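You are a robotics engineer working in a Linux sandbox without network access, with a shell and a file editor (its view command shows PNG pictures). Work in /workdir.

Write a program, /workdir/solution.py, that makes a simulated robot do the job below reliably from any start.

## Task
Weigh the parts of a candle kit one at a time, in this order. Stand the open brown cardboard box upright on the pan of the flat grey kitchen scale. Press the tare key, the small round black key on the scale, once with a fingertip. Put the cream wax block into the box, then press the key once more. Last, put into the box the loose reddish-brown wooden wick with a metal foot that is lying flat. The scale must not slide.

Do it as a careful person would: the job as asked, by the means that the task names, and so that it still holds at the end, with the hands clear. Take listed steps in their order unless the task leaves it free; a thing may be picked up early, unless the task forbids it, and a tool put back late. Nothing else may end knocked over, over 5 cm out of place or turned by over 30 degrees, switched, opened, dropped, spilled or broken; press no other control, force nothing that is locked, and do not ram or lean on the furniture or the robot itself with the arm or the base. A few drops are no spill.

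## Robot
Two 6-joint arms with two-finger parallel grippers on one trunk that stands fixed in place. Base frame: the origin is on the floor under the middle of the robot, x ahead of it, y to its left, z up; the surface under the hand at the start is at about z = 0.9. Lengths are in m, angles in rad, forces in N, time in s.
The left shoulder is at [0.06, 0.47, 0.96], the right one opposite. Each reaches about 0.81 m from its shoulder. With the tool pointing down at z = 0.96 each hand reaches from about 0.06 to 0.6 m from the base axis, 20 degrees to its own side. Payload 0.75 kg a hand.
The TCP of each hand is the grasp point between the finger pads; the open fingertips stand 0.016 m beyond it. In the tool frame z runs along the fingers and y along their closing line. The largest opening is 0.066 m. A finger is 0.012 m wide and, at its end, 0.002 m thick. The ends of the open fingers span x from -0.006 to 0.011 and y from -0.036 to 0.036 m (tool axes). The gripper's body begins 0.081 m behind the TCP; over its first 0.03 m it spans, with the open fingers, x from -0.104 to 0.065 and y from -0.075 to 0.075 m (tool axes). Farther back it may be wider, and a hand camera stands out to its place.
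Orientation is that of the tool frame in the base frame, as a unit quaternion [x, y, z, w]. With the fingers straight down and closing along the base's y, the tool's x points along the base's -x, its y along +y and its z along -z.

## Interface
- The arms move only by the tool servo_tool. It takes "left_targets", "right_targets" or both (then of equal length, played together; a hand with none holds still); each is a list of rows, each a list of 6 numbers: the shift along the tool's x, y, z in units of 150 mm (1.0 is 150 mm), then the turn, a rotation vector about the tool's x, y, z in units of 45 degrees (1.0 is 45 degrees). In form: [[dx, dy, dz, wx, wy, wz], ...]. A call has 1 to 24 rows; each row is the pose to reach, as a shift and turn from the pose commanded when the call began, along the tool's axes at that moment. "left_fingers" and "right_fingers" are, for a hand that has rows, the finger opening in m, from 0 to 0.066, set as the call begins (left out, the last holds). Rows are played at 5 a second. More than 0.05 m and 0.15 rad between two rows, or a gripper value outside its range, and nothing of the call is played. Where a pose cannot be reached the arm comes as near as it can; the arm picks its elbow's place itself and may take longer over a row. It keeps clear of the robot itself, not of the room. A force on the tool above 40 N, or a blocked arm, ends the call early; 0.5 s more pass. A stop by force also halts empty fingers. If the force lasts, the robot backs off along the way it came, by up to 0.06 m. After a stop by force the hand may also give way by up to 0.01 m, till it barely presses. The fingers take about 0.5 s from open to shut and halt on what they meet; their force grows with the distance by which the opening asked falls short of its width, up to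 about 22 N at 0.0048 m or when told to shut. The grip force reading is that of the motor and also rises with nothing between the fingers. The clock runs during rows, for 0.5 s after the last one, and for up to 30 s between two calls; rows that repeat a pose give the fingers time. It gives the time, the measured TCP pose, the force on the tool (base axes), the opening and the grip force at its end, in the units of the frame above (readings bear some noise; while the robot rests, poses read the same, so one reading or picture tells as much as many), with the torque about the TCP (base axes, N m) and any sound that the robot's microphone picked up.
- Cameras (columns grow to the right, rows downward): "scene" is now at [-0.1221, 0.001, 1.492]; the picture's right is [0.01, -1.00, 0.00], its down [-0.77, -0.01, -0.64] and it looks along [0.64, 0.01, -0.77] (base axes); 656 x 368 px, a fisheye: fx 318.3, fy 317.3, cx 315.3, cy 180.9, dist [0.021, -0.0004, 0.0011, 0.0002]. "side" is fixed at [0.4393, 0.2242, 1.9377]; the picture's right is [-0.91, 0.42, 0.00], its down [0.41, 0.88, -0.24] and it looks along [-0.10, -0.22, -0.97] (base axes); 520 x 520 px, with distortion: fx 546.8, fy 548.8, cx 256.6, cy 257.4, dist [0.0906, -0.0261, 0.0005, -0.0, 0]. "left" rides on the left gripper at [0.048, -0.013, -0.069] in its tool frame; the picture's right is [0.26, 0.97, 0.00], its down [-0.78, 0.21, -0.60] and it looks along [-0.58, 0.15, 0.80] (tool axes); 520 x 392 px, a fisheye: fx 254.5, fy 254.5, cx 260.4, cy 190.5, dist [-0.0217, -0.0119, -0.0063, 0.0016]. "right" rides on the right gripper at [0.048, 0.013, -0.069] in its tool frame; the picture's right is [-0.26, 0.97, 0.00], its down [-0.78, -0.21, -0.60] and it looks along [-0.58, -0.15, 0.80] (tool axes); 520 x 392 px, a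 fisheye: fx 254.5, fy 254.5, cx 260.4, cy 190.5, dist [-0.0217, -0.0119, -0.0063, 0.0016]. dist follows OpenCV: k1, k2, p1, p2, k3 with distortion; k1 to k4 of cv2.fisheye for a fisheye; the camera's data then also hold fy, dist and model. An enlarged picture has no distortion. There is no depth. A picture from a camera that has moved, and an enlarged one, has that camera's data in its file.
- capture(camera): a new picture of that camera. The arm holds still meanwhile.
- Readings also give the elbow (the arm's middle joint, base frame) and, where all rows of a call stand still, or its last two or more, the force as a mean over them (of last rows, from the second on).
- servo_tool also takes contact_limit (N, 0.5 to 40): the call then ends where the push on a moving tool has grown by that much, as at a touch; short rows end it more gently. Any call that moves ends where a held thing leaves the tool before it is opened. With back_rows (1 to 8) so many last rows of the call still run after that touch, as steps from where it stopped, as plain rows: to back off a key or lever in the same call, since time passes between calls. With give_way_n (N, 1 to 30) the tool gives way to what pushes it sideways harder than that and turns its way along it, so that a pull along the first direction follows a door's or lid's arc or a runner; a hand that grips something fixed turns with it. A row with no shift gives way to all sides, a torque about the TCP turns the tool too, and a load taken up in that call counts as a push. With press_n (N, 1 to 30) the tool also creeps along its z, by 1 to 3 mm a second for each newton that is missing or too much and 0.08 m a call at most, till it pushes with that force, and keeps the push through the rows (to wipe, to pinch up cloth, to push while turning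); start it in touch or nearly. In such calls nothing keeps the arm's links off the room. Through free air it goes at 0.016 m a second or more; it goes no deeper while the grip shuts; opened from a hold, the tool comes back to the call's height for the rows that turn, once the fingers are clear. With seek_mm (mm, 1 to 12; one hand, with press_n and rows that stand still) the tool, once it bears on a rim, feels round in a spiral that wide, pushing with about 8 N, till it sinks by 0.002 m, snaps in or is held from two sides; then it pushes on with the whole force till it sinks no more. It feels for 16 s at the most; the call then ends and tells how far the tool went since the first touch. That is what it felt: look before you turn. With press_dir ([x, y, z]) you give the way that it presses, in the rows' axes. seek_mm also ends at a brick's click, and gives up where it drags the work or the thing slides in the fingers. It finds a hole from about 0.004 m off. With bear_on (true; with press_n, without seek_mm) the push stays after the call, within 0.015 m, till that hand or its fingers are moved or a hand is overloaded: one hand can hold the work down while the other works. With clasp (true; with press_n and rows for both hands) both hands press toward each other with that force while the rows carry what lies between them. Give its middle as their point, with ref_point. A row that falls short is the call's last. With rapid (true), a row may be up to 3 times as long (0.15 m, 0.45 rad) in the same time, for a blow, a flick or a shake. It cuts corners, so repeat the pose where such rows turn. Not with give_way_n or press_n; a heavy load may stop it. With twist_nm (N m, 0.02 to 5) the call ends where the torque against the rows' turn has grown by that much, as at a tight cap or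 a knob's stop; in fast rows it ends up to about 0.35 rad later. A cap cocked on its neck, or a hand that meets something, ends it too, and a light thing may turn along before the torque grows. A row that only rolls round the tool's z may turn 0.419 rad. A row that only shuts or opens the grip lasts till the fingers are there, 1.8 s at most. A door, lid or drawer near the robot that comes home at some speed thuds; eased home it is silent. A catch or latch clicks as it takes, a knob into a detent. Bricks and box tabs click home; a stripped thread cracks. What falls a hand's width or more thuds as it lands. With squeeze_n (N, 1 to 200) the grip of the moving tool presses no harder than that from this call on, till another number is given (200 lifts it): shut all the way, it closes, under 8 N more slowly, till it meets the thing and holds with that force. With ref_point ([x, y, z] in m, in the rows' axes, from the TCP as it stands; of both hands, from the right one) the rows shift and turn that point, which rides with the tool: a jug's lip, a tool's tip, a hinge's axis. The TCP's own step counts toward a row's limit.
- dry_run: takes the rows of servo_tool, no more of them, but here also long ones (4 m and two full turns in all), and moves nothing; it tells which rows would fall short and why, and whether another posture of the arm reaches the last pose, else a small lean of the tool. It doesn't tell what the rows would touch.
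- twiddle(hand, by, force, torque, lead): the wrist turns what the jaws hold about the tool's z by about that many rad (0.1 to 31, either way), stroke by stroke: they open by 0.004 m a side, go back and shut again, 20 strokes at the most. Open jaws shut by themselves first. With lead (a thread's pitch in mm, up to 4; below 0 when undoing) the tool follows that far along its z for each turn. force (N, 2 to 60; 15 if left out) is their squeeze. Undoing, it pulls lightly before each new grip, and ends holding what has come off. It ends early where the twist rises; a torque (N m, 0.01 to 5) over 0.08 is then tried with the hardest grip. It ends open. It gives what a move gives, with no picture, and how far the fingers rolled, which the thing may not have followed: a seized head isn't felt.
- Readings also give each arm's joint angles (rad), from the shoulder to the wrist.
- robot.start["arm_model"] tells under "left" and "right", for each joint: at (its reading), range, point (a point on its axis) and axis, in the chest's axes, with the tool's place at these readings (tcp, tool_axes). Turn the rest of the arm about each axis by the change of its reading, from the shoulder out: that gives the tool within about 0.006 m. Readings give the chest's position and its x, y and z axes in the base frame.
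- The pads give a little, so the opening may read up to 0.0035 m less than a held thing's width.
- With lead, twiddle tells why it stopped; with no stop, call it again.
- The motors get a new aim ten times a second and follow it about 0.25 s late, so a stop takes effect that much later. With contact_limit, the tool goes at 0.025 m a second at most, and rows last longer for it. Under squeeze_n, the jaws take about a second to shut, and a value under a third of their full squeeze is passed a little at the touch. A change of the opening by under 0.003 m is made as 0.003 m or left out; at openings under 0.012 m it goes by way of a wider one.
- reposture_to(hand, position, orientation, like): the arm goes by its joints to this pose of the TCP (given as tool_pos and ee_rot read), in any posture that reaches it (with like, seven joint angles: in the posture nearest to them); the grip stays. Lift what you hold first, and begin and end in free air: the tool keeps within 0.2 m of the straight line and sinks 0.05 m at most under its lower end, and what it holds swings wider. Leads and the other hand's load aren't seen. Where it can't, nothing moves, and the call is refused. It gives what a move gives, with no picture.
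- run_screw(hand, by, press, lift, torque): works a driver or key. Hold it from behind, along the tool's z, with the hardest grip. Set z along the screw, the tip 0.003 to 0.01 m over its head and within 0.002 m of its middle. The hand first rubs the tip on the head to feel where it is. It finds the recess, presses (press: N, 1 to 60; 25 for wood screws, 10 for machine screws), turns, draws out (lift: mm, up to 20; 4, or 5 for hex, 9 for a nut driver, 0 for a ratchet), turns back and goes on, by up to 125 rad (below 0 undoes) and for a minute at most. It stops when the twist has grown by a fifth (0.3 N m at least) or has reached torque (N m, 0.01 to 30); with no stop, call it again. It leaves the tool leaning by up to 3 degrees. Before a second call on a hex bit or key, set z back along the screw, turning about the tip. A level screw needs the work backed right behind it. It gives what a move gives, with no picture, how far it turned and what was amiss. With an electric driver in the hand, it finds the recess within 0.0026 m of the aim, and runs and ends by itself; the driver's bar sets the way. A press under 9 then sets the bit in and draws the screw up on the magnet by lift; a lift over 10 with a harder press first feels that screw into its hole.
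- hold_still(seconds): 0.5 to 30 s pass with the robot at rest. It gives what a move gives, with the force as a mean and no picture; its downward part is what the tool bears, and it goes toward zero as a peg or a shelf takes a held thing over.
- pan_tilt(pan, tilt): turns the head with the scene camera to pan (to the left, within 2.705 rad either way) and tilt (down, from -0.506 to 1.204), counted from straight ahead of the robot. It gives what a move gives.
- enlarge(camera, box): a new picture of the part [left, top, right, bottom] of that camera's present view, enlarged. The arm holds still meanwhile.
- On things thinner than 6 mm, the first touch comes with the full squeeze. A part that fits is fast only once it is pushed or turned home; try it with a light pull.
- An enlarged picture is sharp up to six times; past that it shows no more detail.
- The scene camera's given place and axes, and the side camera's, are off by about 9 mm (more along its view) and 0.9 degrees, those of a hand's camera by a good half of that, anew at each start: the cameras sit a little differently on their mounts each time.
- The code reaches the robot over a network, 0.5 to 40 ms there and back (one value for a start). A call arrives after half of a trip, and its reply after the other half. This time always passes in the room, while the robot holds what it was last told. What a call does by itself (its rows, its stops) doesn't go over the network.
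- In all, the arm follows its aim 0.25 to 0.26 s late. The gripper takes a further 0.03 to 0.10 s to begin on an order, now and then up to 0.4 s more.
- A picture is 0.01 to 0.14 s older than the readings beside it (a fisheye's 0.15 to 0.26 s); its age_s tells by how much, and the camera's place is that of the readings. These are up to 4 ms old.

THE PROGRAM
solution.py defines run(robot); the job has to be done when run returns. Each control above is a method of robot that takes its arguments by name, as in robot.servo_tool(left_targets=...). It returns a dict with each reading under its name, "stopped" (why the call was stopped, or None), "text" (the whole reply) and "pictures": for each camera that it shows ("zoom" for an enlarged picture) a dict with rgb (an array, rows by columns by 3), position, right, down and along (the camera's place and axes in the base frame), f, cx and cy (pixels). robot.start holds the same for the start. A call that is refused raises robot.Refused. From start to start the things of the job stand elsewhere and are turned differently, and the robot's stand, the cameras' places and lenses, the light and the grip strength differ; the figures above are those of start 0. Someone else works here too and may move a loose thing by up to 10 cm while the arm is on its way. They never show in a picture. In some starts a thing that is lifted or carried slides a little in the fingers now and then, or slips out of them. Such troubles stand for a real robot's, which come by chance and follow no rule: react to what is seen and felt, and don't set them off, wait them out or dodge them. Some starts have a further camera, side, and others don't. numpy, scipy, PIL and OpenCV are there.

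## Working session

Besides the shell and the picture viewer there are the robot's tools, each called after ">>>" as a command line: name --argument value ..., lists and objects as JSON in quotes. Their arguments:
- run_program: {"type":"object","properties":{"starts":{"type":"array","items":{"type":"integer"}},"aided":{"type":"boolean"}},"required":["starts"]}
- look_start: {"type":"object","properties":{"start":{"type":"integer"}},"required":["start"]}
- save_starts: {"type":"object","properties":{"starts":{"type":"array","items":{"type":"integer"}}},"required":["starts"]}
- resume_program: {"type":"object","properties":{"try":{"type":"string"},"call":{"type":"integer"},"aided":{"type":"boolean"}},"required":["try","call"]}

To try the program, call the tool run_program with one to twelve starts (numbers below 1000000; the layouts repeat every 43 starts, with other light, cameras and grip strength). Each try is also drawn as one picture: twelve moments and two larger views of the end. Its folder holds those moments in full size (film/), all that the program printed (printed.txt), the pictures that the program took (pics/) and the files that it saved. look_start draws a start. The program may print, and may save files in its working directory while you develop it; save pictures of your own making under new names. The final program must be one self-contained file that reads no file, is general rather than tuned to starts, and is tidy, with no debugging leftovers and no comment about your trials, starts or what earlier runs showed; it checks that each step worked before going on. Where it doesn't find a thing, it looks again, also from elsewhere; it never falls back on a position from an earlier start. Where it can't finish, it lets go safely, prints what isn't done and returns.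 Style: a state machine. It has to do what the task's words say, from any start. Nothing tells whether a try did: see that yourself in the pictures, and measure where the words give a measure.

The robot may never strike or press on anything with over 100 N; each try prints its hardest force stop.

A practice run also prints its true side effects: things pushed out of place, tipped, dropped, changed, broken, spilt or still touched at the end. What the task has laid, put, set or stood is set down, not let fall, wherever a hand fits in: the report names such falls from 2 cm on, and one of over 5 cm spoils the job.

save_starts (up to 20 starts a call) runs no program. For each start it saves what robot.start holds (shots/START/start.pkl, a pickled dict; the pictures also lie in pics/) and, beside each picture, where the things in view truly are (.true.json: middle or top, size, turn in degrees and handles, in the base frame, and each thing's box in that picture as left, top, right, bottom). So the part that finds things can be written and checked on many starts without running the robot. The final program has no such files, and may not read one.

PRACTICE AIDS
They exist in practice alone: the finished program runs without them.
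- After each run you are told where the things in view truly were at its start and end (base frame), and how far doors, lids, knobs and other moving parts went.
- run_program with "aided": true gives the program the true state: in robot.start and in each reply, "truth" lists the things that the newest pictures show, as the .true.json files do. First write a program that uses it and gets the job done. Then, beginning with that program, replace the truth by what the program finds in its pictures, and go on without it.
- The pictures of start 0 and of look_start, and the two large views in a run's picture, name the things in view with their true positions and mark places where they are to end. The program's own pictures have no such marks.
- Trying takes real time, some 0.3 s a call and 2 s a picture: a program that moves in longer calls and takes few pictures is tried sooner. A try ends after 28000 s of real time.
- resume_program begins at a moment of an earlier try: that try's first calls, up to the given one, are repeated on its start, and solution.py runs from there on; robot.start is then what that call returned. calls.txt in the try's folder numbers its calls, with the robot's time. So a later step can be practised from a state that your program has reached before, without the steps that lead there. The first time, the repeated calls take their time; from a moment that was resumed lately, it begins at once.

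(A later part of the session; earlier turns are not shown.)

```bash
cd /workdir && for r in 030_start155 031_start99; do echo $r; grep -n -E "^==|SETBACK|  plan |else|MOVED|swung|width|refined" runs/$r/trace.txt | grep -v NEXT_STEP | cut -c1-170 | head -42; done; L=$(grep -n "== SWING" runs/030_start155/trace.txt | head -1 | cut -d: -f1); sed -n "$L,$((L+22))p" runs/030_start155/trace.txt | cut -c1-150
```

```text
030_start155
1:== SURVEY box
20:== APPROACH wax
22:  else right cost 100.7 take tilt 53 put tilt 53 RELAY 0.002 0.024 0.018 -0.873 0.35 0.35 -0. 0.455 -0.34 0. 0.261 0.001 -0. 0. swing 10.2
23:  plan right cost 10.2 press tilt 38 SWING 0.533 -1. 0.018 0.041 0.049 0.664 0.966 1.221 0.332 0.232 -0.005 0.015 -0.878 0.119 0.233 -0.23
27:  refined right cost 8.9 press tilt 36 SWING 0.486 -1. 0.017 0.042 -0.03 0.628 1.017 0.871 0.329 0.043 -0.004 0.015 -0.885 0.138 0.173 -0.232
31:== SWING wax
32:  refined right cost 8.8 press tilt 36 SWING 0.45 -0.998 0.017 0.042 -0.01 0.632 1.029 1.055 0.33 0.086 -0.003 0.015 -0.875 0.138 0.173 -0.18
37:  MOVED 24 wax block [ 2. -1.  0.] tilt 0
39:  swung [0. 0. 0. 0. 0. 0.]
46:  swung [ -19.8   26.9    0.1    5.2    0.2 2658.5]
49:== APPROACH wax
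51:  else right cost 86.2 take tilt 53 put tilt 39 fall 16 1.768 -0.024 0.018 0.88 -0.35 0.35 -0.067 0.009 0.005 0.002 1.329 -0.079 0.397 -0.149 swing 8.5
52:  plan right cost 8.5 press tilt 43 SWING 2.52 -1. 0.014 0.04 0.294 0.755 0.362 1.172 0.002 1.958 0.004 0.018 0.883 -0.168 0.154 -0.109
56:  refined right cost 9.0 press tilt 46 SWING 2.457 -0.998 0.014 0.039 0.261 0.799 0.357 1.307 0. 1.938 0.003 0.018 0.884 -0.176 0.162 -0.11
60:== SWING wax
61:  refined right cost 8.8 press tilt 44 SWING 2.593 -1. 0.014 0.04 0.286 0.766 0.371 0.89 0. 1.946 0.004 0.018 0.88 -0.17 0.166 -0.111
66:  MOVED 43 wax block [ 19. -21.   0.] tilt 0
68:  swung [0. 0. 0. 0. 0. 0.]
72:  swung [  -1.6    4.7    0.1   -0.3    0.7 -142.1]
75:== APPROACH wax
77:  plan right cost 14.6 take tilt 52 put tilt 33 fall 14 1.61 0.001 0.017 0.898 -0.194 0.299 -0.084 0.006 -0.01 0. 1.353 -0.266 0.245 -0.384
81:== GRASP wax
82:  refined right cost 14.3 take tilt 52 put tilt 33 fall 14 1.543 0.002 0.017 0.896 -0.189 0.295 -0.078 0.005 -0.01 0. 1.342 -0.265 0.241 -0.361
86:  refined right cost 14.0 take tilt 51 put tilt 32 fall 14 1.529 0.001 0.017 0.889 -0.191 0.293 -0.073 0.006 -0.009 0. 1.353 -0.267 0.238 -0.372
92:  width 0.0519 33.0
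94:== CARRY wax
95:  MOVED 61 wax block [-9. -6. 41.] tilt 2
103:  plan right cost 1.9 put tilt 40 fall 11 0. -0.01 0. 1.369 -0.157 0.228 -0.295
105:SETBACK the right arm was stopped (stopped in row 6 (right hand): the held thing left the tool; the commanded pose is now the measured one) 
106:== RECOVER wax
107:== CARRY wax
108:  MOVED 65 wax block [-30.  56. -41.] tilt 0
112:SETBACK the wax is not in the hand 
113:== RECOVER wax
115:== SEARCH wax
135:== APPROACH wax
137:  plan right cost 14.1 take tilt 44 put tilt 44 RELAY 1.95 -0.019 0.018 0.753 -0.197 0.212 -0.115 0.369 -0.166 0. -1.294 -0. 0.001 0.012
141:== GRASP wax
142:  refined right cost 14.0 take tilt 44 put tilt 44 RELAY 1.963 -0.019 0.018 0.751 -0.198 0.21 -0.115 0.369 -0.159 0. -1.298 -0.001 0.002 0.052
146:  refined right cost 14.4 take tilt 46 put tilt 46 RELAY 1.782 -0.023 0.018 0.789 -0.194 0.207 -0.108 0.368 -0.148 0. -1.532 -0.002 -0.002 0.074
152:  width 0.0527 32.8
154:== CARRY wax
031_start99
1:== SURVEY box
15:== SEARCH wax
22:  plan right cost 0.3 look tilt 30 0.032 0.083 1.909 0.267
35:  plan right cost 0.1 look tilt 25 0.104 0.013 -3.138 0.277
47:== APPROACH wax
49:  plan right cost 27.9 take tilt 47 put tilt 33 fall 11 1.295 -0.015 0.018 0.775 -0.29 0.35 0.028 0.001 -0.004 0. -0.342 -0.092 0.339 -0.138
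53:== GRASP wax
54:  refined right cost 42.3 take tilt 54 put tilt 38 fall 16 1.087 -0.024 0.018 0.885 -0.35 0.35 0.015 0.007 -0.005 0. -0.36 -0.09 0.403 0.04
58:  refined right cost 49.0 take tilt 54 put tilt 37 fall 15 1.052 -0.024 0.018 0.886 -0.35 0.35 0.138 0.007 -0.003 0. -0.401 -0.101 0.405 -0.01
59:SETBACK the planned way to put the wax into the box is no longer safe 
60:== RECOVER wax
63:== APPROACH wax
65:  else right cost 49.8 take tilt 54 put tilt 54 RELAY 1.645 -0.024 0.018 0.887 -0.35 0.35 -0. 0.436 -0.55 0. -1.694 -0. -0. 0.007 swing 16.2
66:  plan right cost 16.2 press tilt 40 SWING 2.903 -0.882 0.021 0.047 0.546 0.692 1.577 0.412 0.323 1.031 0.012 0.018 0.854 -0.116 0.15 -0.191
70:  refined right cost 15.7 press tilt 38 SWING 2.768 -0.999 0.02 0.047 0.549 0.655 1.601 0.368 0.384 1.039 0.009 0.018 0.882 -0.128 0.104 -0.169
74:== SWING wax
75:  refined right cost 15.5 press tilt 37 SWING 2.703 -0.996 0.019 0.048 0.526 0.65 1.591 0.429 0.378 1.046 0.008 0.018 0.872 -0.096 0.117 -0.226
79:  MOVED 41 wax block [ 27. -19.   0.] tilt 0
81:  swung [0. 0. 0. 0. 0. 0.]
85:  swung [ -7.5   0.7   0.1   0.5  -1.1 -23. ]
88:== APPROACH wax
89:  plan right cost 7.6 take tilt 49 put tilt 32 fall 12 1.919 0.005 0.015 0.849 -0.068 0.157 -0.382 -0.01 0.002 0. -0.182 -0.276 0.128 -0.228
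93:== GRASP wax
94:  refined right cost 7.4 take tilt 50 put tilt 32 fall 12 1.916 0.005 0.015 0.861 -0.074 0.133 -0.272 -0.01 0.001 0. -0.141 -0.295 0.115 -0.234
98:  refined right cost 7.6 take tilt 50 put tilt 32 fall 12 1.848 0.004 0.015 0.867 -0.08 0.144 -0.226 -0.01 -0. 0. -0.142 -0.294 0.121 -0.287
104:  width 0.051 22.7
106:== CARRY wax
107:  MOVED 60 wax block [-12.  -3.  45.] tilt 1
108:  MOVED 61 wax block [ 0.  0. -1.] tilt 1
116:  plan right cost 2.0 put tilt 31 fall 13 -0.012 0.001 0. -0.109 -0.312 0.113 -0.281
117:  MOVED 65 wax block [-207.   59.  100.] tilt 19
124:== SET_DOWN wax
125:  refined right cost 1.9 put tilt 32 fall 13 -0.011 0.001 0. -0.122 -0.307 0.12 -0.278
128:  MOVED 69 wax block [  3.  15. -33.] tilt 19
135:  refined right cost 1.9 put tilt 32 fall 13 -0.011 0.001 0. -0.133 -0.308 0.126 -0.289
140:  MOVED 75 wax block [  5.  22. -76.] tilt 18
142:== CHECK_PLACE wax
143:  MOVED 78 wax block [  0.  -2. -13.] tilt 0
152:== AIM_AT_KEY key
153:  plan right cost 0.1 press tilt 10 0.187 0.167 0.837 -0.01 0.349
157:  refined right cost 0.1 press tilt 10 0.196 0.168 0.836 -0.007 0.35
161:  refined right cost 0.1 press tilt 10 0.195 0.168 0.836 -0.012 0.348
== SWING wax
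  refined right cost 8.8 press tilt 36 SWING 0.45 -0.998 0.017 0.042 -0.01 0.632 1.029 1.055 0.33 0.086 -0.003 0.015 -0.875 0.138 0.173 -0.18
  glide 36 miss [0.5 1.5 3.3] [7.7, 3.7, 1.5]
  glide 21 miss [ 1.8 -0.6  2. ] [5.9, 3.1, 0.1]
  glide 14 miss [ 0.7 -0.4  3.2] [5.9, 2.2, 0.3]
  glide 3 miss [-0.2  0.6  0.9] [-0.7, 1.5, -1.3]
  MOVED 24 wax block [ 2. -1.  0.] tilt 0
  glide 57 miss [-1.7 -0.3  2.7] [8.8, 3.4, 1.3]
  swung [0. 0. 0. 0. 0. 0.]
    #26 scene: wax 0.00[[(103,103,103)],82,0.16] |
    #28 scene: wax 1.00 e[4,-4,0] |
    guess 0.02 0 0 1.0
find wax scene 1.0 True 2
    #29 right: fingers 0.54 |
    #29 right: box 1.00 | wax 1.00 | shift 0
  swung [ -19.8   26.9    0.1    5.2    0.2 2658.5]
== NEXT_STEP wax
  box on pan [8.6 4.1] 0.22893770908580247
== APPROACH wax
  direct right cost 86.2 take tilt 53 put tilt 39 fall 16 1.768 -0.024 0.018 0.88 -0.35 0.35 -0.067 0.009 0.005 0.002 1.329 -0.079 0.397 -0.149 onward
  else right cost 86.2 take tilt 53 put tilt 39 fall 16 1.768 -0.024 0.018 0.88 -0.35 0.35 -0.067 0.009 0.005 0.002 1.329 -0.079 0.397 -0.149 swing 8.
  plan right cost 8.5 press tilt 43 SWING 2.52 -1. 0.014 0.04 0.294 0.755 0.362 1.172 0.002 1.958 0.004 0.018 0.883 -0.168 0.154 -0.109
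    #31 scene: wax 1.00 e[3,-4,0] |
```

```bash
cd /workdir && cat build.sh && ./build.sh && wc -l solution.py dev/*.py && cat dev/p7_job.py
```

```text
#!/bin/bash
# ./build.sh -> dev build (with trace.txt) ; ./build.sh final -> clean solution.py
cd /workdir
if [ "$1" = final ]; then cat dev/p[1-9]_*.py | grep -v '# DEBUG' > solution.py; else cat dev/p[1-9]_*.py dev/debug.py > solution.py; fi
python3 -m py_compile solution.py && rm -rf __pycache__ && wc -l solution.py
1863 solution.py
  1863 solution.py
    43 dev/base0.py
    39 dev/base1.py
    86 dev/debug.py
   226 dev/p1_geometry.py
   222 dev/p2_vision.py
   285 dev/p3_map.py
   379 dev/p4_planner.py
   109 dev/p5_arm.py
   135 dev/p6_eyes.py
   421 dev/p7_job.py
    27 dev/vis0.py
    37 dev/vis1.py
    26 dev/x_data.py
    23 dev/x_drag.py
    39 dev/x_drv.py
    22 dev/x_ik.py
    26 dev/x_rail.py
    19 dev/x_resume.py
    25 dev/x_slip.py
  4052 total


# ---------------------------------------------------------------- the job

class State(Enum):
    SURVEY = auto()
    NEXT_STEP = auto()
    SEARCH = auto()
    APPROACH = auto()
    SWING = auto()
    GRASP = auto()
    CARRY = auto()
    SET_DOWN = auto()
    CHECK_PLACE = auto()
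    AIM_AT_KEY = auto()
    PRESS_KEY = auto()
    RECOVER = auto()
    FINISH = auto()
    GIVE_UP = auto()
    END = auto()


class Job:
    """The state machine. Each state is the method of its name, which returns the next state or raises a Setback."""
    STEPS = [("box", "stand the box on the pan"), ("key", "tare the box"), ("wax", "put the wax into the box"),
             ("key", "tare the wax"), ("wick", "put the wick into the box")]
    LOOKOUTS = [(0.45, -0.25), (0.45, 0.0), (0.45, 0.25), (0.45, -0.5)]
    FAST, SLOW, MOST_VISITS = 0.035, 0.008, 8

    def __init__(self, robot):
        self.robot = robot
        self.arms = {side: Arm(robot, side) for side in ("left", "right")}
        self.map = Map(self.arms)
        self.steps, self.doubts, self.visits = list(self.STEPS), [], Counter()
        self.eyes = self.clutter = None
        self.arm = self.arms["right"]
        self.plan = None        # the plan being carried out
        self.pickup = None      # the plan by which the held thing was taken
        self.stroke = None      # the stroke that the hand is in, while it is among things
        self.released = False   # whether the thing last taken has been let go on purpose

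    def run(self):
        state = State.SURVEY
        while state is not State.END:
            self.visits[state, len(self.steps)] += state is not State.NEXT_STEP
            if self.visits[state, len(self.steps)] > self.MOST_VISITS:
                state = State.GIVE_UP
            trace("==", state.name, self.steps[:1] and self.name)  # DEBUG
            try:
                state = getattr(self, state.name.lower())()
            except Exception as setback:
                print(f"Setback in {state.name}: {setback}")
                trace("SETBACK", setback, "" if isinstance(setback, Setback) else __import__("traceback").format_exc())  # DEBUG
                state = State.END if state is State.GIVE_UP else State.RECOVER

    # -- what is known

    @property
    def name(self):
        """The thing that the present step is about."""
        return self.steps[0][0]

    def held(self):
        return next((name for name in self.map.anchors if self.map.holders[name]), None)

    def fits_grip(self, name):
        return -0.005 < self.arm.opening - self.map.shapes[name].width < 0.005

    def box_on_pan(self):
        foot = apply(inv(self.map.pose("scale")) @ self.map.pose("box"), corners([BOX_SIDE, BOX_SIDE, 0])) - PAN_MIDDLE
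        trace("  box on pan", (PAN_SIZE / 2 - np.abs(foot[:, :2]).max(0)) * 1000, np.abs(foot[:, 2]).max() * 1000)  # DEBUG
        return (np.abs(foot) < [*(PAN_SIZE / 2 + 0.004), 0.006]).all()

    def step_done(self):
        print(f"Done: {self.steps.pop(0)[1]}")
        for arm in self.arms.values():
            arm.clicked, arm.shunned = False, []
        return State.NEXT_STEP

    def redo_box(self):
        """Takes up the first step again. What lies in the box goes with it, off the map."""
        for name in {"wax", "wick"} - {name for name, _ in self.steps}:
            self.map.forget(name)
        self.steps.insert(0, self.STEPS[0])
        return State.NEXT_STEP

    # -- planning

    def planner(self, arm=None):
        return Planner(self.map, self.clutter, arm or self.arm)

    def best(self, make):
        """The cheaper of the two arms' plans."""
        plans = sorted((make(self.planner(arm)) for arm in self.arms.values()), key=lambda plan: plan.cost)
        plans = [plan.improved(self.planner(plan.arm)) for plan in plans if plan.cost < 1.5 * plans[0].cost + 1]
        return min(plans, key=lambda plan: plan.cost)

    def choose_move(self, name):
        """One grip for the whole way or, where that is too hard, a move or a push to a place that allows a better grip."""
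        plan = self.best(lambda planner: planner.plan_move(name))
        if plan.cost > HARD:
            onward = self.best(lambda planner: planner.plan_onward(name))
            trace("  direct", describe(plan), "onward", round(onward.cost, 1))  # DEBUG
            if onward.cost + 4 < plan.cost:
                relay = self.best(lambda planner: planner.plan_move(name, onward))
                plan = relay if max(onward.cost, relay.cost) + 3 < plan.cost else plan
        if plan.cost > RISKY and name == "wax" and self.visits[State.SWING, len(self.steps)] < 3:
            swing = self.best(lambda planner: planner.plan_swing(name))
            trace("  else", describe(plan), "swing", round(swing.cost, 1))  # DEBUG
            plan = swing if swing.cost + 10 < plan.cost else plan
        return plan

    def begin(self, plan):
        """Takes up a plan, with the other arm out of the way."""
        trace("  plan", describe(plan))  # DEBUG
        if plan.cost > IMPOSSIBLE:
            raise Setback(f"there is no safe way to {self.steps[0][1]}")
        if plan.arm is not self.arm:
            self.park(self.arm)
        self.plan, self.arm = plan, plan.arm

    def refine(self):
        self.plan = self.plan.refined(self.planner())
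        trace("  refined", describe(self.plan))  # DEBUG
        if self.plan.cost > IMPOSSIBLE:
            raise Setback(f"the planned way to {self.steps[0][1]} is no longer safe")
        return self.plan

    # -- moving

    def travel(self, pose, back=0.0):
        """Takes the tool round the things to a pose, or to a place so far behind it."""
        name, planner = self.held(), self.planner()
        load = apply(self.map.anchored(name), self.map.shapes[name].points) if name else np.zeros((0, 3))
        goal = planner.raised(pose @ shift(z=-back), 0.0) if back else self.map.angles_for(self.arm.side, pose)
        self.arm.follow(planner.route(goal, load), self.FAST)

    def glide(self, pose, pace=SLOW, relax=True):
        """Takes the tool to a pose in a straight line. Returns the shift by which it misses it."""
        start = self.map.tool(self.arm.side)
        change = difference(pose, start)
        line = nudged(start, np.linspace(0, 1, 2 + int(norm(change[:3]) / 0.012))[1:, None] * change)
        self.arm.follow(self.map.angles_for(self.arm.side, line), pace, relax)
        trace("  glide", round(norm(change[:3]) * 1000), "miss", (self.map.tool(self.arm.side) - pose)[:3, 3] * 1000, self.arm.reply[self.arm.side + "_wrist_force"])  # DEBUG
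        return (self.map.tool(self.arm.side) - pose)[:3, 3]

    def enter(self, stroke, *shares):
        """Goes along a stroke from stop to stop, for as long as nothing is in the way."""
        self.stroke = stroke
        for share in shares:
            miss = self.glide(stroke.at(share))
            if norm(miss) > (0.003 if share == 0 else 0.008):
                miss = self.glide(stroke.at(share))
            overshoot = over(-miss @ unit(stroke.out))
            if norm(miss + overshoot * unit(stroke.out)) > 0.013:
                raise Setback(f"something is in the way of the {self.arm.side} hand")

    def withdraw(self):
        if self.stroke:
            self.glide(self.stroke.at(1))
        self.stroke = None

    def park(self, arm):
        """Takes an empty hand up and aside, out of the head's sight of the bench."""
        angles = arm.chain.inverse(shift(0.25, math.copysign(0.5, arm.chain.shoulder[1]), 1.2) @ DOWN)
        if norm(angles - arm.angles) > 0.1:
            arm.follow(self.planner(arm).route(angles, np.zeros((0, 3))) if self.clutter else [angles], self.FAST)

    def hover(self, name):
        """Brings the fingers, shut, to the start of a press or push. Returns whether a thing stays in its place meanwhile."""
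        self.travel(self.plan.press.at(1), 0.06)
        if self.eyes.track(self.arm, name) > 0.008:
            return False
        self.arm.grip(0.0)
        self.travel(self.refine().press.at(1))
        return self.eyes.track(self.arm, name) < 0.008

    def look_down(self, spot):
        """A hand camera's picture from above a spot on the bench."""
        self.begin(self.best(lambda planner: planner.plan_look(np.array([*spot, TABLE + 0.03]))))
        self.travel(self.plan.look)
        view = self.eyes.capture(self.arm.side)
        self.eyes.register(view)
        return view

    # -- checking

    def check_guide(self, name):
        if name not in self.eyes.guides:
            raise Setback(f"the {self.arm.side} hand's camera does not make out the {name}")

    def check_held(self):
        """Makes sure that the thing is in the hand, and that what it is bound for has stayed in its place."""
        name, goal = self.name, "scale" if self.name == "box" else "box"
        nearly_shut, before = self.arm.opening < 0.006, self.map.pose(goal)
        if name == "wick" and nearly_shut:
            self.map.shapes[name] = SHAPES[name][1]     # it may have flipped and be held by its faces
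        seen = self.eyes.track_held(self.arm, name)
        trace("  held", seen, self.arm.opening)  # DEBUG
        if not self.fits_grip(name) or (nearly_shut and not seen):
            self.map.forget(name)
            raise Setback(f"the {name} is not in the hand")
        goal_seen = goal in self.eyes.guides or self.eyes.watch(goal)
        trace("  goal", goal_seen)  # DEBUG
        if goal == "box" and not self.pickup.onward and not (self.box_on_pan() and (goal_seen or self.arm.shunned)):
            self.pickup.onward = self.pickup
            raise Setback(f"the box is not seen on the pan, so the {name} is put aside")
        if norm((self.map.pose(goal) - before)[:3, 3]) > 0.01:
            raise Setback(f"the {goal} has been moved")

    # -- states

    def survey(self):
        for arm in self.arms.values():
            self.park(arm)
        self.eyes = Eyes(self.robot, self.map)
        view = self.eyes.bench_view()
        for name in SHAPES:
            self.eyes.find(name, view)
        self.clutter = Clutter(view, self.map.camera(view), self.map.things().values())
        return State.NEXT_STEP

    def missing(self):
        """The first of the things that the present step needs and the map lacks."""
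        return next((name for name in ("scale", "box", self.name) if name in SHAPES and name not in self.map.anchors), None)

    def next_step(self):
        if not self.steps:
            return State.FINISH
        if self.missing():
            return State.SEARCH
        if self.name != "box" and not self.box_on_pan():
            return self.redo_box()
        if self.name == "box" and self.box_on_pan():
            return self.step_done()
        return State.AIM_AT_KEY if self.name == "key" else State.APPROACH

    def search(self):
        """Looks for a thing from the head, then from the hands: into the box and all over the bench."""
        name, eyes, tool = self.missing(), self.eyes, self.map.tool(self.arm.side)
        self.arm.follow([self.planner().raised(tool, over(TABLE + 0.16 - tool[2, 3]))], self.FAST)
        self.park(self.arm)

        def views():
            yield eyes.bench_view()
            if name in ("wax", "wick"):
                yield self.look_down(self.map.pose("box")[:2, 3])
            for spot in self.LOOKOUTS:
                yield eyes.bench_view(spot, (0.45, 0.45))
            for spot in self.LOOKOUTS:
                yield self.look_down(spot)

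        for view in views():
            if name in ("wax", "wick") and view.camera != "scene" and eyes.in_box(view, name):
                eyes.find(name, view)
                if not self.released:
                    self.doubts.append(f"the {name} lies in the box, but was not set down there")
                return self.step_done()
            if eyes.find(name, view) or (name != "scale" and eyes.find(name, view, askew=True)):
                if name in ("wax", "wick") and self.clutter.lookup(self.clutter.heights, self.map.pose(name)[:3, 3]):
                    self.map.loosen(name, eyes.ASKEW)
                return State.NEXT_STEP
        raise Setback(f"the {name} is nowhere to be seen")

    def approach(self):
        self.begin(self.choose_move(self.name))
        if hasattr(self.plan, "swing"):
            return State.SWING if self.hover(self.name) else State.APPROACH
        self.travel(self.plan.take.at(1), 0.07)
        self.arm.grip(self.planner().take_opening(self.name))
        if self.eyes.track(self.arm, self.name) > 0.02:
            return State.APPROACH
        self.check_guide(self.name)
        return State.GRASP

    def swing(self):
        name, arm = self.name, self.arm
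        self.check_guide(name)
        self.enter(self.refine().press, 0.5, 0.2, 0)
        way = np.concatenate([self.plan.swing, self.plan.swing[-2:-1]])
        self.stroke = Stroke(way[-1], self.stroke.out)
        arm.follow(self.map.angles_for(arm.side, way), self.SLOW)
        self.eyes.capture(arm.side)  # DEBUG
        self.map.place(name, Thing(self.map.shapes[name], self.plan.rest), self.eyes.LEVEL)
        self.withdraw()
        trace("  swung", difference(self.map.pose(name), self.plan.rest) * 1000)  # DEBUG
        self.eyes.track(arm, name)
        trace("  swung", difference(self.map.pose(name), self.plan.rest) * 1000)  # DEBUG
        return State.NEXT_STEP

    def grasp(self):
        name, arm = self.name, self.arm
        self.travel(self.refine().take.at(1))
        if self.eyes.track(arm, name) > 0.015:
            return State.APPROACH
        self.check_guide(name)
        self.enter(self.refine().take, 1, 0.55, 0.2, 0)
        arm.grip(0.0)
        trace("  width", arm.opening, arm.reply[arm.side + "_gripper_force"])  # DEBUG
        if not self.fits_grip(name):
            arm.grip(self.planner().take_opening(name))
            self.map.forget(name)
            raise Setback(f"the fingers missed the {name}")
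        self.pickup, self.released = self.plan, False
        in_hand = Thing(self.map.shapes[name], inv(self.map.tool(arm.side)) @ self.map.pose(name))
        self.map.place(name, in_hand, sigmas(2, 3), arm.side)
        self.withdraw()
        return State.CARRY

    def carry(self):
        self.check_held()
        self.begin(self.planner().plan_put(self.name, self.pickup.onward))
        self.travel(self.plan.put.at(1), 0.012)
        self.check_held()
        return State.SET_DOWN

    def set_down(self):
        name = self.name
        self.enter(self.refine().put, 1, 0.75)
        self.check_held()
        self.enter(self.refine().put, 0.5, 0.27, 0.1, 0)
        self.eyes.capture(self.arm.side)  # DEBUG
        self.arm.let_go(self.planner().release_opening(name))
        self.released = True
        play = 0.3 if name == "box" or self.pickup.onward else 2.0
        self.map.place(name, Thing(self.map.shapes[name], self.plan.rest), sigmas([6, 6, play], [play, play, 8]))
        self.withdraw()
        return State.CHECK_PLACE

    def check_place(self):
        name, eyes = self.name, self.eyes
        if name == "box" or self.pickup.onward:
            eyes.track(self.arm, name)
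            return State.NEXT_STEP
        self.map.loosen("box", sigmas([1.5, 1.5, 0], [0, 0, 1]))
        views = [eyes.close_up("box"), eyes.capture(self.arm.side)]
        self.map.observe(views[0], "box")
        self.map.observe(views[0], name)
        eyes.register(views[1])
        if not any([eyes.in_box(view, name) for view in views]) or eyes.display_zero("scene"):
            self.map.forget(name)
            raise Setback(f"the {name} is not seen in the box")
        return self.step_done()

    def aim_at_key(self):
        self.begin(self.best(Planner.plan_press))
        if not self.hover("box"):
            return State.NEXT_STEP
        self.enter(self.refine().press, 0.25)
        self.eyes.register(self.eyes.capture(self.arm.side), "scale")
        self.check_guide("scale" if len(self.arm.shunned) < 2 else "box")
        self.eyes.display_zero(self.arm.side)  # DEBUG
        return State.PRESS_KEY

    def press_key(self):
        arm = self.arm
        if norm(self.glide(self.refine().press.pose)[:2]) > 0.003:
            self.glide(self.plan.press.pose)
        if not arm.clicked:
            pressed = moved(self.plan.contact, np.arange(0.003, 0.0151, 0.002)[:, None] * [0, 0, -1])
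            self.glide(pressed[0], relax=False)
            arm.push(self.map.angles_for(arm.side, pressed))
        trace("  pushed", arm.clicked, (self.map.tool(arm.side) - self.plan.contact)[:3, 3] * 1000, arm.reply[arm.side + "_wrist_force"], arm.opening)  # DEBUG
        self.eyes.capture(arm.side)  # DEBUG
        self.glide(self.stroke.at(0), self.FAST)
        self.enter(self.stroke, 0.25)
        zero = self.eyes.display_zero(arm.side)
        self.withdraw()
        if zero is None:
            self.park(arm)
            zero = self.eyes.display_zero("scene")
        if not (arm.clicked or zero):
            raise Setback("the key did not answer")
        if zero is False:
            self.doubts.append(f"{self.steps[0][1]}: the key clicked, but the display does not read 0")
        return self.step_done()

    def recover(self):
        """Backs out of the things, then goes on with what the hand holds or looks afresh."""
        if not self.clutter:
            return State.SURVEY
        self.arm.shunned.append(self.map.tool(self.arm.side))
        self.withdraw()
        if self.held():
            return State.CARRY
        self.map.distrust(self.arm.side)
        if self.steps and self.name == "key" and self.arm.clicked:
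            return self.step_done()
        return State.NEXT_STEP

    def finish(self):
        self.park(self.arm)
        if not self.eyes.watch("box"):
            self.doubts.append("the box is not seen on the pan at the end")
        elif not self.box_on_pan():
            return self.redo_box()
        for doubt in self.doubts:
            print(f"In doubt: {doubt}")
        return State.END

    def give_up(self):
        """Puts what the hand holds back where it was taken, clears the bench and tells what is left."""
        name = self.held()
        if name:
            with suppress(Setback, self.robot.Refused):
                self.withdraw()
                self.travel(self.pickup.take.at(1))
                self.enter(self.pickup.take, 0)
            with suppress(Setback, self.robot.Refused):
                self.arm.grip(self.planner().take_opening(name))
        with suppress(Setback, self.robot.Refused):
            self.withdraw()
            self.park(self.arm)
        for _, words in self.steps:
            print(f"Not done: {words}")
        return State.END


def run(robot):
    robot = spy(robot)  # DEBUG
    Job(robot).run()
```

```bash
cd /workdir && cat dev/p1_geometry.py dev/p2_vision.py
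```

```text
"""Weigh a candle kit: box on the scale, tare, wax into the box, tare, wick into the box.

The job is a state machine (class Job). Below it are
  - a map that holds the things' poses and the errors of the cameras and arms, fitted to outlines in pictures,
  - a planner that searches for hand poses that are in reach and clear of the things,
  - a driver that plays joint paths and makes up for the joints' friction.
Poses are 4 x 4 matrices, or stacks of them; lengths are in m and angles in rad.
"""
import math
from collections import Counter, namedtuple
from contextlib import suppress
from enum import Enum, auto

import cv2
import numpy as np
from numpy.linalg import inv, norm
from scipy.ndimage import map_coordinates
from scipy.spatial.transform import Rotation

# ---------------------------------------------------------------- sizes of the things and of the hand

TABLE = 0.9
BOX_SIDE, BOX_HEIGHT, BOX_WALL = 0.125, 0.09, 0.0025
SCALE_SIZE = np.array([0.17, 0.22, 0.018])
PAN_MIDDLE, PAN_SIZE = np.array([0.0, 0.018, 0.018]), np.array([0.146, 0.14])
KEY_TOP, KEY_RADIUS = np.array([0.055, -0.086, 0.021]), 0.009
DISPLAY_MIDDLE, DISPLAY_SIZE = np.array([0.0, -0.086, 0.018]), np.array([0.06, 0.024])
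WAX_SIZE, WAX_ROUNDING, WAX_GYRATION = np.array([0.07, 0.05, 0.028]), 0.0045, 0.035
WICK_LENGTH, WICK_WIDTH, WICK_THICKNESS = 0.127, 0.0143, 0.001
FOOT_SIZE, FOOT_MIDDLE = np.array([0.002, 0.019, 0.015]), np.array([-0.0625, 0.0, 0.0])

OPEN = 0.066
FINGERTIP = np.array([0.0036, 0.0, 0.016])
# Cross-sections of a finger: z, then its span in x, then its span in y counted from the pad.
FINGER_SECTIONS = np.array([[16, -1.3, 8.6, 0, 1.65], [-15, -12.1, 14.8, 2.9, 15.1], [-27, -18.5, 19.5, 4, 21],
                            [-37, -23, 23.5, 5, 25], [-48, -28, 27, 6, 26.5], [-57, -21, 22, 6, 26.5],
                            [-72, -21, 21, 6, 26.5]]) / 1000


# ---------------------------------------------------------------- geometry

def shift(x=0.0, y=0.0, z=0.0):
    x, y, z = np.broadcast_arrays(x, y, z)
    pose = np.tile(np.eye(4), x.shape + (1, 1))
    pose[..., 0, 3], pose[..., 1, 3], pose[..., 2, 3] = x, y, z
    return pose


def turn(axis, angle):
    angle = np.asarray(angle, float)
    i, j = {"x": (1, 2), "y": (2, 0), "z": (0, 1)}[axis]
    pose = np.tile(np.eye(4), angle.shape + (1, 1))
    pose[..., i, i] = pose[..., j, j] = np.cos(angle)
    pose[..., j, i], pose[..., i, j] = np.sin(angle), -np.sin(angle)
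    return pose


def make_pose(rotation, position):
    pose = np.eye(4)
    pose[:3, :3], pose[:3, 3] = rotation, position
    return pose


def nudge(six):
    """The pose of a shift and a rotation vector."""
    six = np.array(six, float)
    pose = shift(six[..., 0], six[..., 1], six[..., 2])
    pose[..., :3, :3] = Rotation.from_rotvec(six[..., 3:]).as_matrix()
    return pose


def nudged(pose, six):
    """The pose shifted along, and turned on the spot about, its parent's axes."""
    change = nudge(six)
    result = change @ pose
    result[..., :3, 3] = change[..., :3, 3] + pose[..., :3, 3]
    return result


def difference(pose, other):
    """What nudges the other pose onto this one."""
    return np.r_[pose[:3, 3] - other[:3, 3], Rotation.from_matrix(pose[:3, :3] @ other[:3, :3].T).as_rotvec()]


def six_of(pose):
    return np.r_[pose[:3, 3], Rotation.from_matrix(pose[:3, :3]).as_rotvec()]


def moved(pose, by):
    """The pose shifted along the base's axes."""
    by = np.asarray(by, float)
    return shift(by[..., 0], by[..., 1], by[..., 2]) @ pose


def apply(pose, points):
    return np.asarray(points) @ np.swapaxes(pose[..., :3, :3], -1, -2) + (
        pose[..., None, :3, 3] if pose.ndim > 2 else pose[:3, 3])


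def unit(vectors):
    return vectors / (norm(vectors, axis=-1, keepdims=True) + 1e-12)


def over(value, limit=0.0):
    return np.maximum(value - limit, 0.0)


DOWN = turn("y", math.pi)


def leaning(azimuth, tilt, roll):
    """A tool that points down, leans out towards the azimuth, and has turned about the vertical by roll."""
    return turn("z", azimuth) @ turn("y", -tilt) @ turn("z", roll - azimuth) @ DOWN


def slant(azimuth, tilt):
    """The upward direction that leans back from the azimuth by tilt."""
    return np.stack([-np.sin(tilt) * np.cos(azimuth), -np.sin(tilt) * np.sin(azimuth), np.cos(tilt)], -1)


def corners(size, middle=(0, 0, 0)):
    signs = np.array([[i, j, k] for i in (-1, 1) for j in (-1, 1) for k in (-1, 1)])
    return signs * np.asarray(size) / 2 + middle


def frame_points(size, middle=(0, 0, 0), spacing=0.008):
    """Points along the twelve edges of a cuboid."""
    ends = corners(size, middle)
    pairs = [(a, a | bit) for a in range(8) for bit in (1, 2, 4) if not a & bit]
    lines = [np.linspace(ends[a], ends[b], 2 + int(norm(ends[a] - ends[b]) / spacing)) for a, b in pairs]
    return np.unique(np.concatenate(lines).round(5), axis=0)


def finger_corners(opening, side, depths):
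    x0, x1, y0, y1 = (np.interp(-np.asarray(depths), -FINGER_SECTIONS[:, 0], FINGER_SECTIONS[:, k]) for k in range(1, 5))
    return np.array([[x[n], side * (opening / 2 + y[n]), z] for n, z in enumerate(depths)
                     for x in (x0, x1) for y in (y0, y1)])


def finger_points(opening):
    return np.concatenate([finger_corners(opening, side, np.arange(0.016, -0.073, -0.008)) for side in (-1, 1)])


def body_points(camera_side):
    """The rail, the hand camera with its stalk, the wrist and the bracket opposite the camera."""
    camera = np.array([0.053, 0.013 * camera_side, -0.082])
    bracket = shift(-0.088, 0, -0.117) @ turn("y", 0.42)
    return np.concatenate([
        frame_points([0.044, 0.152, 0.025], [0, 0, -0.0845]),
        camera + 0.013 * np.r_[np.eye(3), -np.eye(3), unit(corners([1, 1, 1]))],
        np.linspace([0.022, 0, -0.085], camera, 5),
        frame_points([0.064, 0.06, 0.1], [-0.007, 0, -0.15], 0.015),
        apply(bracket, frame_points([0.05, 0.048, 0.028], spacing=0.012)),
        np.linspace([-0.04, 0, -0.105], [-0.064, 0, -0.11], 4)])


def cuboid_distance(points, size, middle=(0, 0, 0)):
    x, y, z = (np.abs(points[..., k] - np.float32(middle[k])) - np.float32(size[k] / 2) for k in range(3))
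    return np.sqrt(over(x) ** 2 + over(y) ** 2 + over(z) ** 2) + np.minimum(np.maximum(np.maximum(x, y), z), 0)


def pit_distance(points):
    """The distance to the box's walls for points that are to stay inside them or above the rim."""
    across = BOX_SIDE / 2 - BOX_WALL - np.maximum(np.abs(points[..., 0]), np.abs(points[..., 1]))
    up = points[..., 2] - BOX_HEIGHT
    return np.sqrt(over(across) ** 2 + over(up) ** 2) + np.minimum(np.maximum(across, up), 0)


def behind_walls(eye, points):
    """Whether the box's walls hide points from an eye, all in the box's frame."""
    lines = points + np.linspace(0, 0.2, 60)[:, None, None] * unit(eye - points)
    inside = np.abs(lines[..., :2]).max(-1) < BOX_SIDE / 2
    before_eye = np.linspace(0, 0.2, 60)[1:, None] < norm(eye - points, axis=-1)
    return ((inside[1:] != inside[:-1]) & (lines[:-1, :, 2] < BOX_HEIGHT + 0.002) & before_eye).any(0)


def clearance(poses, points, things):
    """The least distance from points that ride on each pose to any of the things."""
    least = np.full(poses.shape[:-2], 1.0)
    for thing in things:
        local = apply((inv(thing.pose) @ poses).astype(np.float32), np.asarray(points, np.float32))
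        least = np.minimum(least, thing.shape.distance(local).min(-1))
    return least


def lowest(poses, points):
    return (poses[..., 2, :3] @ points.T).min(-1) + poses[..., 2, 3]


def highest(poses, points):
    return (poses[..., 2, :3] @ points.T).max(-1) + poses[..., 2, 3]


class Kinematics:
    """One arm. Its angles: azimuth, upper arm from the vertical, elbow bend, forearm roll, wrist pitch, tool roll."""
    LOW = np.array([-2.0, -1.2, 0.0, -1.9, 0.3, -2.85])
    HIGH = np.array([2.0, 1.37, 2.7, 1.9, 2.12, 2.85])

    def __init__(self, start, side):
        model = start["arm_model"][side]
        points = np.array(model["point"])
        self.shoulder = np.array(start["chest position"]) + points[1] @ np.array(start["chest axes"])
        self.upper, self.fore = norm(points[3] - points[1]), norm(points[5] - points[3])
        self.hand = norm(np.array(model["tcp"]) - points[5])

    def forward(self, q):
        q = np.moveaxis(np.asarray(q), -1, 0)
        return (shift(*self.shoulder) @ turn("z", q[0]) @ turn("y", q[1]) @ shift(z=self.upper) @ turn("y", q[2])
                @ shift(z=self.fore) @ turn("z", q[3]) @ turn("y", q[4]) @ turn("z", q[5]) @ shift(z=self.hand))

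    def wrist(self, pose):
        return pose[..., :3, 3] - self.hand * pose[..., :3, 2] - self.shoulder

    def inverse(self, pose):
        wrist = self.wrist(pose)
        a, b = self.upper, self.fore
        azimuth = np.arctan2(wrist[..., 1], wrist[..., 0])
        bend = np.arccos(np.clip(((wrist ** 2).sum(-1) - a * a - b * b) / (2 * a * b), -1, 0.99))
        upper = (np.arctan2(np.hypot(wrist[..., 0], wrist[..., 1]), wrist[..., 2])
                 - np.arctan2(b * np.sin(bend), a + b * np.cos(bend)))
        rest = turn("y", -upper - bend) @ turn("z", -azimuth) @ pose
        return np.stack([azimuth, upper, bend, np.arctan2(rest[..., 1, 2], rest[..., 0, 2]),
                         np.arccos(np.clip(rest[..., 2, 2], -1, 1)), np.arctan2(rest[..., 2, 1], -rest[..., 2, 0])], -1)

    def spare_reach(self, pose):
        return self.upper + self.fore - norm(self.wrist(pose), axis=-1)


# ---------------------------------------------------------------- pictures

def tint(colour):
    """Brightness, redness and yellowness of white-balanced colours. Shadows leave the last two alone."""
    level = colour.mean(-1)
    return level, (colour[..., 0] - colour[..., 1]) / (level + 0.02), (colour[..., 1] - colour[..., 2]) / (level + 0.02)


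def looks_like(kind, colour):
    level, red, yellow = tint(colour)
    if kind == "box":
        return (level > 0.1) & (yellow > 0.16) & (red > 0.4 * yellow) & (red < 1.05 * yellow)
    if kind == "wick":
        return (level > 0.1) & (red > 0.19) & (red > 1.1 * yellow) & (red < 2.1 * yellow)
    if kind == "wax":
        return (level > 0.4) & (yellow > 0.06) & (yellow < 0.19) & (np.abs(red - 0.03) < 0.05)
    if kind == "display":
        return (level > 0.3) & (red < -0.055) & (yellow > 0.03)
    return (level < 0.36) & ((red + yellow) * level < 0.045)


class View:
    """A picture, white-balanced on the bench top, with its lens and its camera's nominal pose."""
    ANGLES = np.linspace(0, 1.5, 1501)

    def __init__(self, picture, camera, casts):
        self.camera = camera
        axes = np.column_stack([picture["right"], picture["down"], picture["along"]])
        self.nominal = make_pose(Rotation.from_matrix(axes).as_matrix(), picture["position"])
        self.focal = np.array([picture["f"], picture.get("fy", picture["f"])])
        self.centre = np.array([picture["cx"], picture["cy"]])
        if picture.get("model") == "fisheye":
            stretch = np.polyval(np.r_[np.asarray(picture["dist"])[::-1], 1], self.ANGLES ** 2)
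            self.radius = np.maximum.accumulate(self.ANGLES * stretch)
        else:
            self.radius = np.tan(self.ANGLES)
        rgb = np.asarray(picture["rgb"], np.float32)
        self.size = np.array(rgb.shape[1::-1])
        white = self.white(rgb, casts)
        self.colour = cv2.GaussianBlur(np.minimum(rgb / white, 255 / white.max()), (0, 0), 0.8)

    @staticmethod
    def white(rgb, casts):
        """The colour of the bench top: that of the bright, nearly neutral pixels, kept near the camera's usual cast.

        Adds the picture's cast to the camera's list of casts, unless the bench is burnt out."""
        pixels = rgb[::4, ::4].reshape(-1, 3)
        neutral = pixels[(pixels.min(1) > 0.8 * pixels.max(1)) & (pixels.min(1) > 70)]
        white = np.full(3, 230, np.float32)
        if len(neutral) >= 200:
            level = neutral.mean(1)
            white = np.median(neutral[(level >= np.percentile(level, 60)) & (level <= np.percentile(level, 92))], 0)
            if white.max() < 250:
                casts.append(white / white.mean())
        usual = np.median(casts or [white / white.mean()], 0)
        return white.mean() * np.clip(white / white.mean(), usual - 0.012, usual + 0.012)

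    def pixels(self, points):
        """Where points in the camera's frame appear."""
        off = np.hypot(points[..., 0], points[..., 1]) + 1e-12
        radius = np.interp(np.arctan2(off, points[..., 2]), self.ANGLES, self.radius)
        return self.centre + self.focal * points[..., :2] * (radius / off)[..., None]

    def rays(self, pixels):
        off = (np.asarray(pixels, float) - self.centre) / self.focal
        radius = norm(off, axis=-1, keepdims=True) + 1e-12
        angle = np.interp(radius, self.radius, self.ANGLES)
        return np.concatenate([off * np.sin(angle) / radius, np.cos(angle)], -1)

    def sample(self, pixels):
        """The colours at the pixels; black off the picture."""
        where = [pixels[..., 1], pixels[..., 0]]
        return np.stack([map_coordinates(self.colour[..., k], where, order=1) for k in range(3)], -1)

    def blobs(self, kind, least):
        """The contours of the patches of a colour that have at least so many pixels."""
        mask = looks_like(kind, self.colour).astype(np.uint8)
        if kind == "display":
            mask = cv2.morphologyEx(mask, cv2.MORPH_CLOSE, np.ones((3, 3)))
        mask = cv2.morphologyEx(mask, cv2.MORPH_OPEN, np.ones((3, 3)))
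        contours = cv2.findContours(mask, cv2.RETR_EXTERNAL, cv2.CHAIN_APPROX_NONE)[0]
        return [contour[:, 0] for contour in contours if cv2.contourArea(contour) >= least]


class Outline:
    """A convex part of one colour: its corners, the radius that rounds them, and corners that aren't its true end."""

    def __init__(self, kind, points, rounding=0.0, open_end=None):
        self.kind, self.points, self.rounding = kind, np.asarray(points), rounding
        self.open_end = np.zeros(len(self.points), bool) if open_end is None else open_end(self.points)

    def rim(self, view, pose):
        """Samples of the silhouette at a pose in the camera's frame: their edges' ends, pixels and outward normals."""
        points = apply(pose, self.points)
        middle = unit(points.mean(0))
        across = unit(np.cross(middle, [0.3, 1, 0.1]))
        flat = points @ np.column_stack([across, np.cross(middle, across)]) / np.maximum(points @ middle, 1e-3)[:, None]
        hull = cv2.convexHull(flat.astype(np.float32), returnPoints=False)[:, 0]
        ends, shares = [], []
        for a, b in zip(hull, np.roll(hull, -1)):
            if not (self.open_end[a] and self.open_end[b]):
                count = int(np.clip(norm(np.diff(view.pixels(points[[a, b]]), axis=0)) / 4, 1, 40))
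                ends += [(a, b) if np.cross(points[a], points[b]) @ middle < 0 else (b, a)] * count
                shares += list((np.arange(count) + 0.5) / count)
        ends, shares = np.array(ends), np.array(shares)[:, None]
        first, second = points[ends[:, 0]], points[ends[:, 1]]
        outward = unit(np.cross(first, second))
        spots = first + shares * (second - first) + self.rounding * outward
        pixels = view.pixels(spots)
        normals = unit(view.pixels(spots + 1e-4 * unit(second - first)) - pixels)[:, ::-1] * [1, -1]
        normals *= np.sign((normals * (view.pixels(spots + 1e-4 * outward) - pixels)).sum(-1, keepdims=True))
        return ends, spots, pixels, normals

    def trace(self, view, pose, reach, box, on_black):
        """The Edges within so many pixels of the silhouette, where neither the box (a pose, or None) nor the robot hides it.

        Whatever is black is taken for the robot, unless the thing is said to lie on black."""
        ends, spots, pixels, normals = self.rim(view, pose)

        def colours(offsets):
            return view.sample(pixels[:, None] + normals[:, None] * offsets[..., None])

        steps = np.arange(-reach - 4, reach + 5.0)
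        inside = looks_like(self.kind, colours(steps))
        windows = np.lib.stride_tricks.sliding_window_view(inside, 9, axis=1)
        scores = windows @ (np.array([1, 1, 1, 1, 0, -1, -1, -1, -1]) / 4) - 0.1 * np.abs(steps[4:-4]) / reach
        offsets = steps[4 + scores.argmax(1)]
        dark = self.kind in ("key", "finger")
        for _ in range(3):
            profile = colours(offsets[:, None] + np.linspace(-3.5, 3.5, 15))
            inner, outer = profile[:, :2].mean(1), profile[:, -2:].mean(1)
            contrast = inner - outer
            weights = contrast - (0.0 if dark else 0.85) * contrast.mean(-1, keepdims=True)
            cover = ((profile - outer[:, None]) * weights[:, None]).sum(-1) / ((contrast * weights).sum(-1)[:, None] + 1e-9)
            offsets = offsets + 7.5 * (np.clip(cover, -0.2, 1.2).mean(1) - 0.5)
        found = (scores.max(1) > 0.6) & looks_like(self.kind, inner) & (on_black | ~looks_like("black", outer))
        if dark:
            found &= (contrast.mean(-1) < -0.12) & (inner.max(-1) > 0.02)
        beside = colours(np.array([-3.0, 3.0]))
        hidden = looks_like("black", beside)[:, int(dark):].any(1) & (not on_black)
        if self.kind == "box":
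            hidden |= looks_like("wax", beside[:, 0])
        elif box is not None:
            behind = behind_walls(inv(box)[:3, 3], apply(inv(box), spots))
            found, hidden = found & ~behind, hidden | behind
        rays = view.rays(pixels + normals * offsets[:, None])
        return Edges(self, view, ends[found], norm(spots[found], axis=-1), rays[found], int((~hidden & ~found).sum()), len(found))


class Edges:
    """Rays to points on a silhouette, with the corners of the edge that each belongs to."""

    def __init__(self, outline, view, ends, distances, rays, missing, wanted):
        self.outline, self.ends, self.distances, self.rays = outline, ends, distances, rays
        self.missing, self.wanted, self.focal = missing, wanted, view.focal[0]

    def misfit(self, poses):
        """By how many pixels the rays pass outside the silhouette, for a stack of poses in the camera's frame."""
        points = apply(poses, self.outline.points)
        outward = unit(np.cross(points[:, self.ends[:, 0]], points[:, self.ends[:, 1]]))
        return self.focal * ((outward * self.rays).sum(-1) - self.outline.rounding / self.distances)

    def quality(self, agreeing):
        """The share of the silhouette that so many fitting points make; 0 unless they are most of what is in sight."""
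        convincing = agreeing >= max(0.62 * (len(self.rays) + self.missing), 0.2 * self.wanted)
        return agreeing / self.wanted if convincing else 0.0


# ---------------------------------------------------------------- shapes

class Shape:
    """One way for a thing to rest, in a frame whose z is up and whose y runs across the place to grip it."""

    def __init__(self, outlines, points, distance, width=0.0, slope=0.0):
        self.outlines, self.points, self.distance, self.width = outlines, points, distance, width
        self.rest = shift(z=-lowest(turn("y", slope), points)) @ turn("y", slope)


Thing = namedtuple("Thing", "shape pose")
KEY_RING = turn("z", np.arange(16) * math.pi / 8)[:, :3, 0] * KEY_RADIUS


def box_shape():
    size, middle = [BOX_SIDE, BOX_SIDE, BOX_HEIGHT], [0, 0, BOX_HEIGHT / 2]
    return Shape([Outline("box", corners(size, middle))], frame_points(size, middle, 0.02),
                 lambda points: cuboid_distance(points, size, middle), BOX_WALL)


def scale_shape():
    middle = [0, 0, SCALE_SIZE[2] / 2]
    key = np.concatenate([KEY_TOP + 1.02 * KEY_RING - [0, 0, depth] for depth in (0.0005, 0.003)])
    return Shape([Outline("display", corners([*DISPLAY_SIZE, 0.0002], DISPLAY_MIDDLE)), Outline("key", key)],
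                 corners(SCALE_SIZE, middle), lambda points: cuboid_distance(points, SCALE_SIZE, middle))


def wax_shape(axes):
    size = WAX_SIZE[axes]
    return Shape([Outline("wax", corners(size - 2 * WAX_ROUNDING), WAX_ROUNDING)], frame_points(size, spacing=0.014),
                 lambda points: cuboid_distance(points, size), size[1])


def wick_shape(axes):
    strip, foot = np.array([WICK_LENGTH, WICK_WIDTH, WICK_THICKNESS])[axes], FOOT_SIZE[axes]
    wood = Outline("wick", corners(strip - [0.004, 0, 0], [0.002, 0, 0]), open_end=lambda points: points[:, 0] < 0)
    return Shape([wood], np.r_[frame_points(strip, spacing=0.016), corners(foot, FOOT_MIDDLE)],
                 lambda points: np.minimum(cuboid_distance(points, strip), cuboid_distance(points, foot, FOOT_MIDDLE)),
                 strip[1], (foot[2] - strip[2]) / 2 / WICK_LENGTH)


SHAPES = {"scale": [scale_shape()],
          "box": [box_shape()],
          "wax": [wax_shape([0, 1, 2]), wax_shape([0, 2, 1]), wax_shape([1, 2, 0])],
          "wick": [wick_shape([0, 1, 2]), wick_shape([0, 2, 1])]}
PIT = Shape([], SHAPES["box"][0].points, pit_distance)
MIRRORED_BOX = Outline("box", SHAPES["box"][0].outlines[0].points, open_end=lambda points: points[:, 2] < 0.001)


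def finger_outlines(opening):
    return [Outline("finger", finger_corners(opening, side, FINGER_SECTIONS[:2, 0]),
                    open_end=lambda points: points[:, 2] < 0) for side in (-1, 1)]
```

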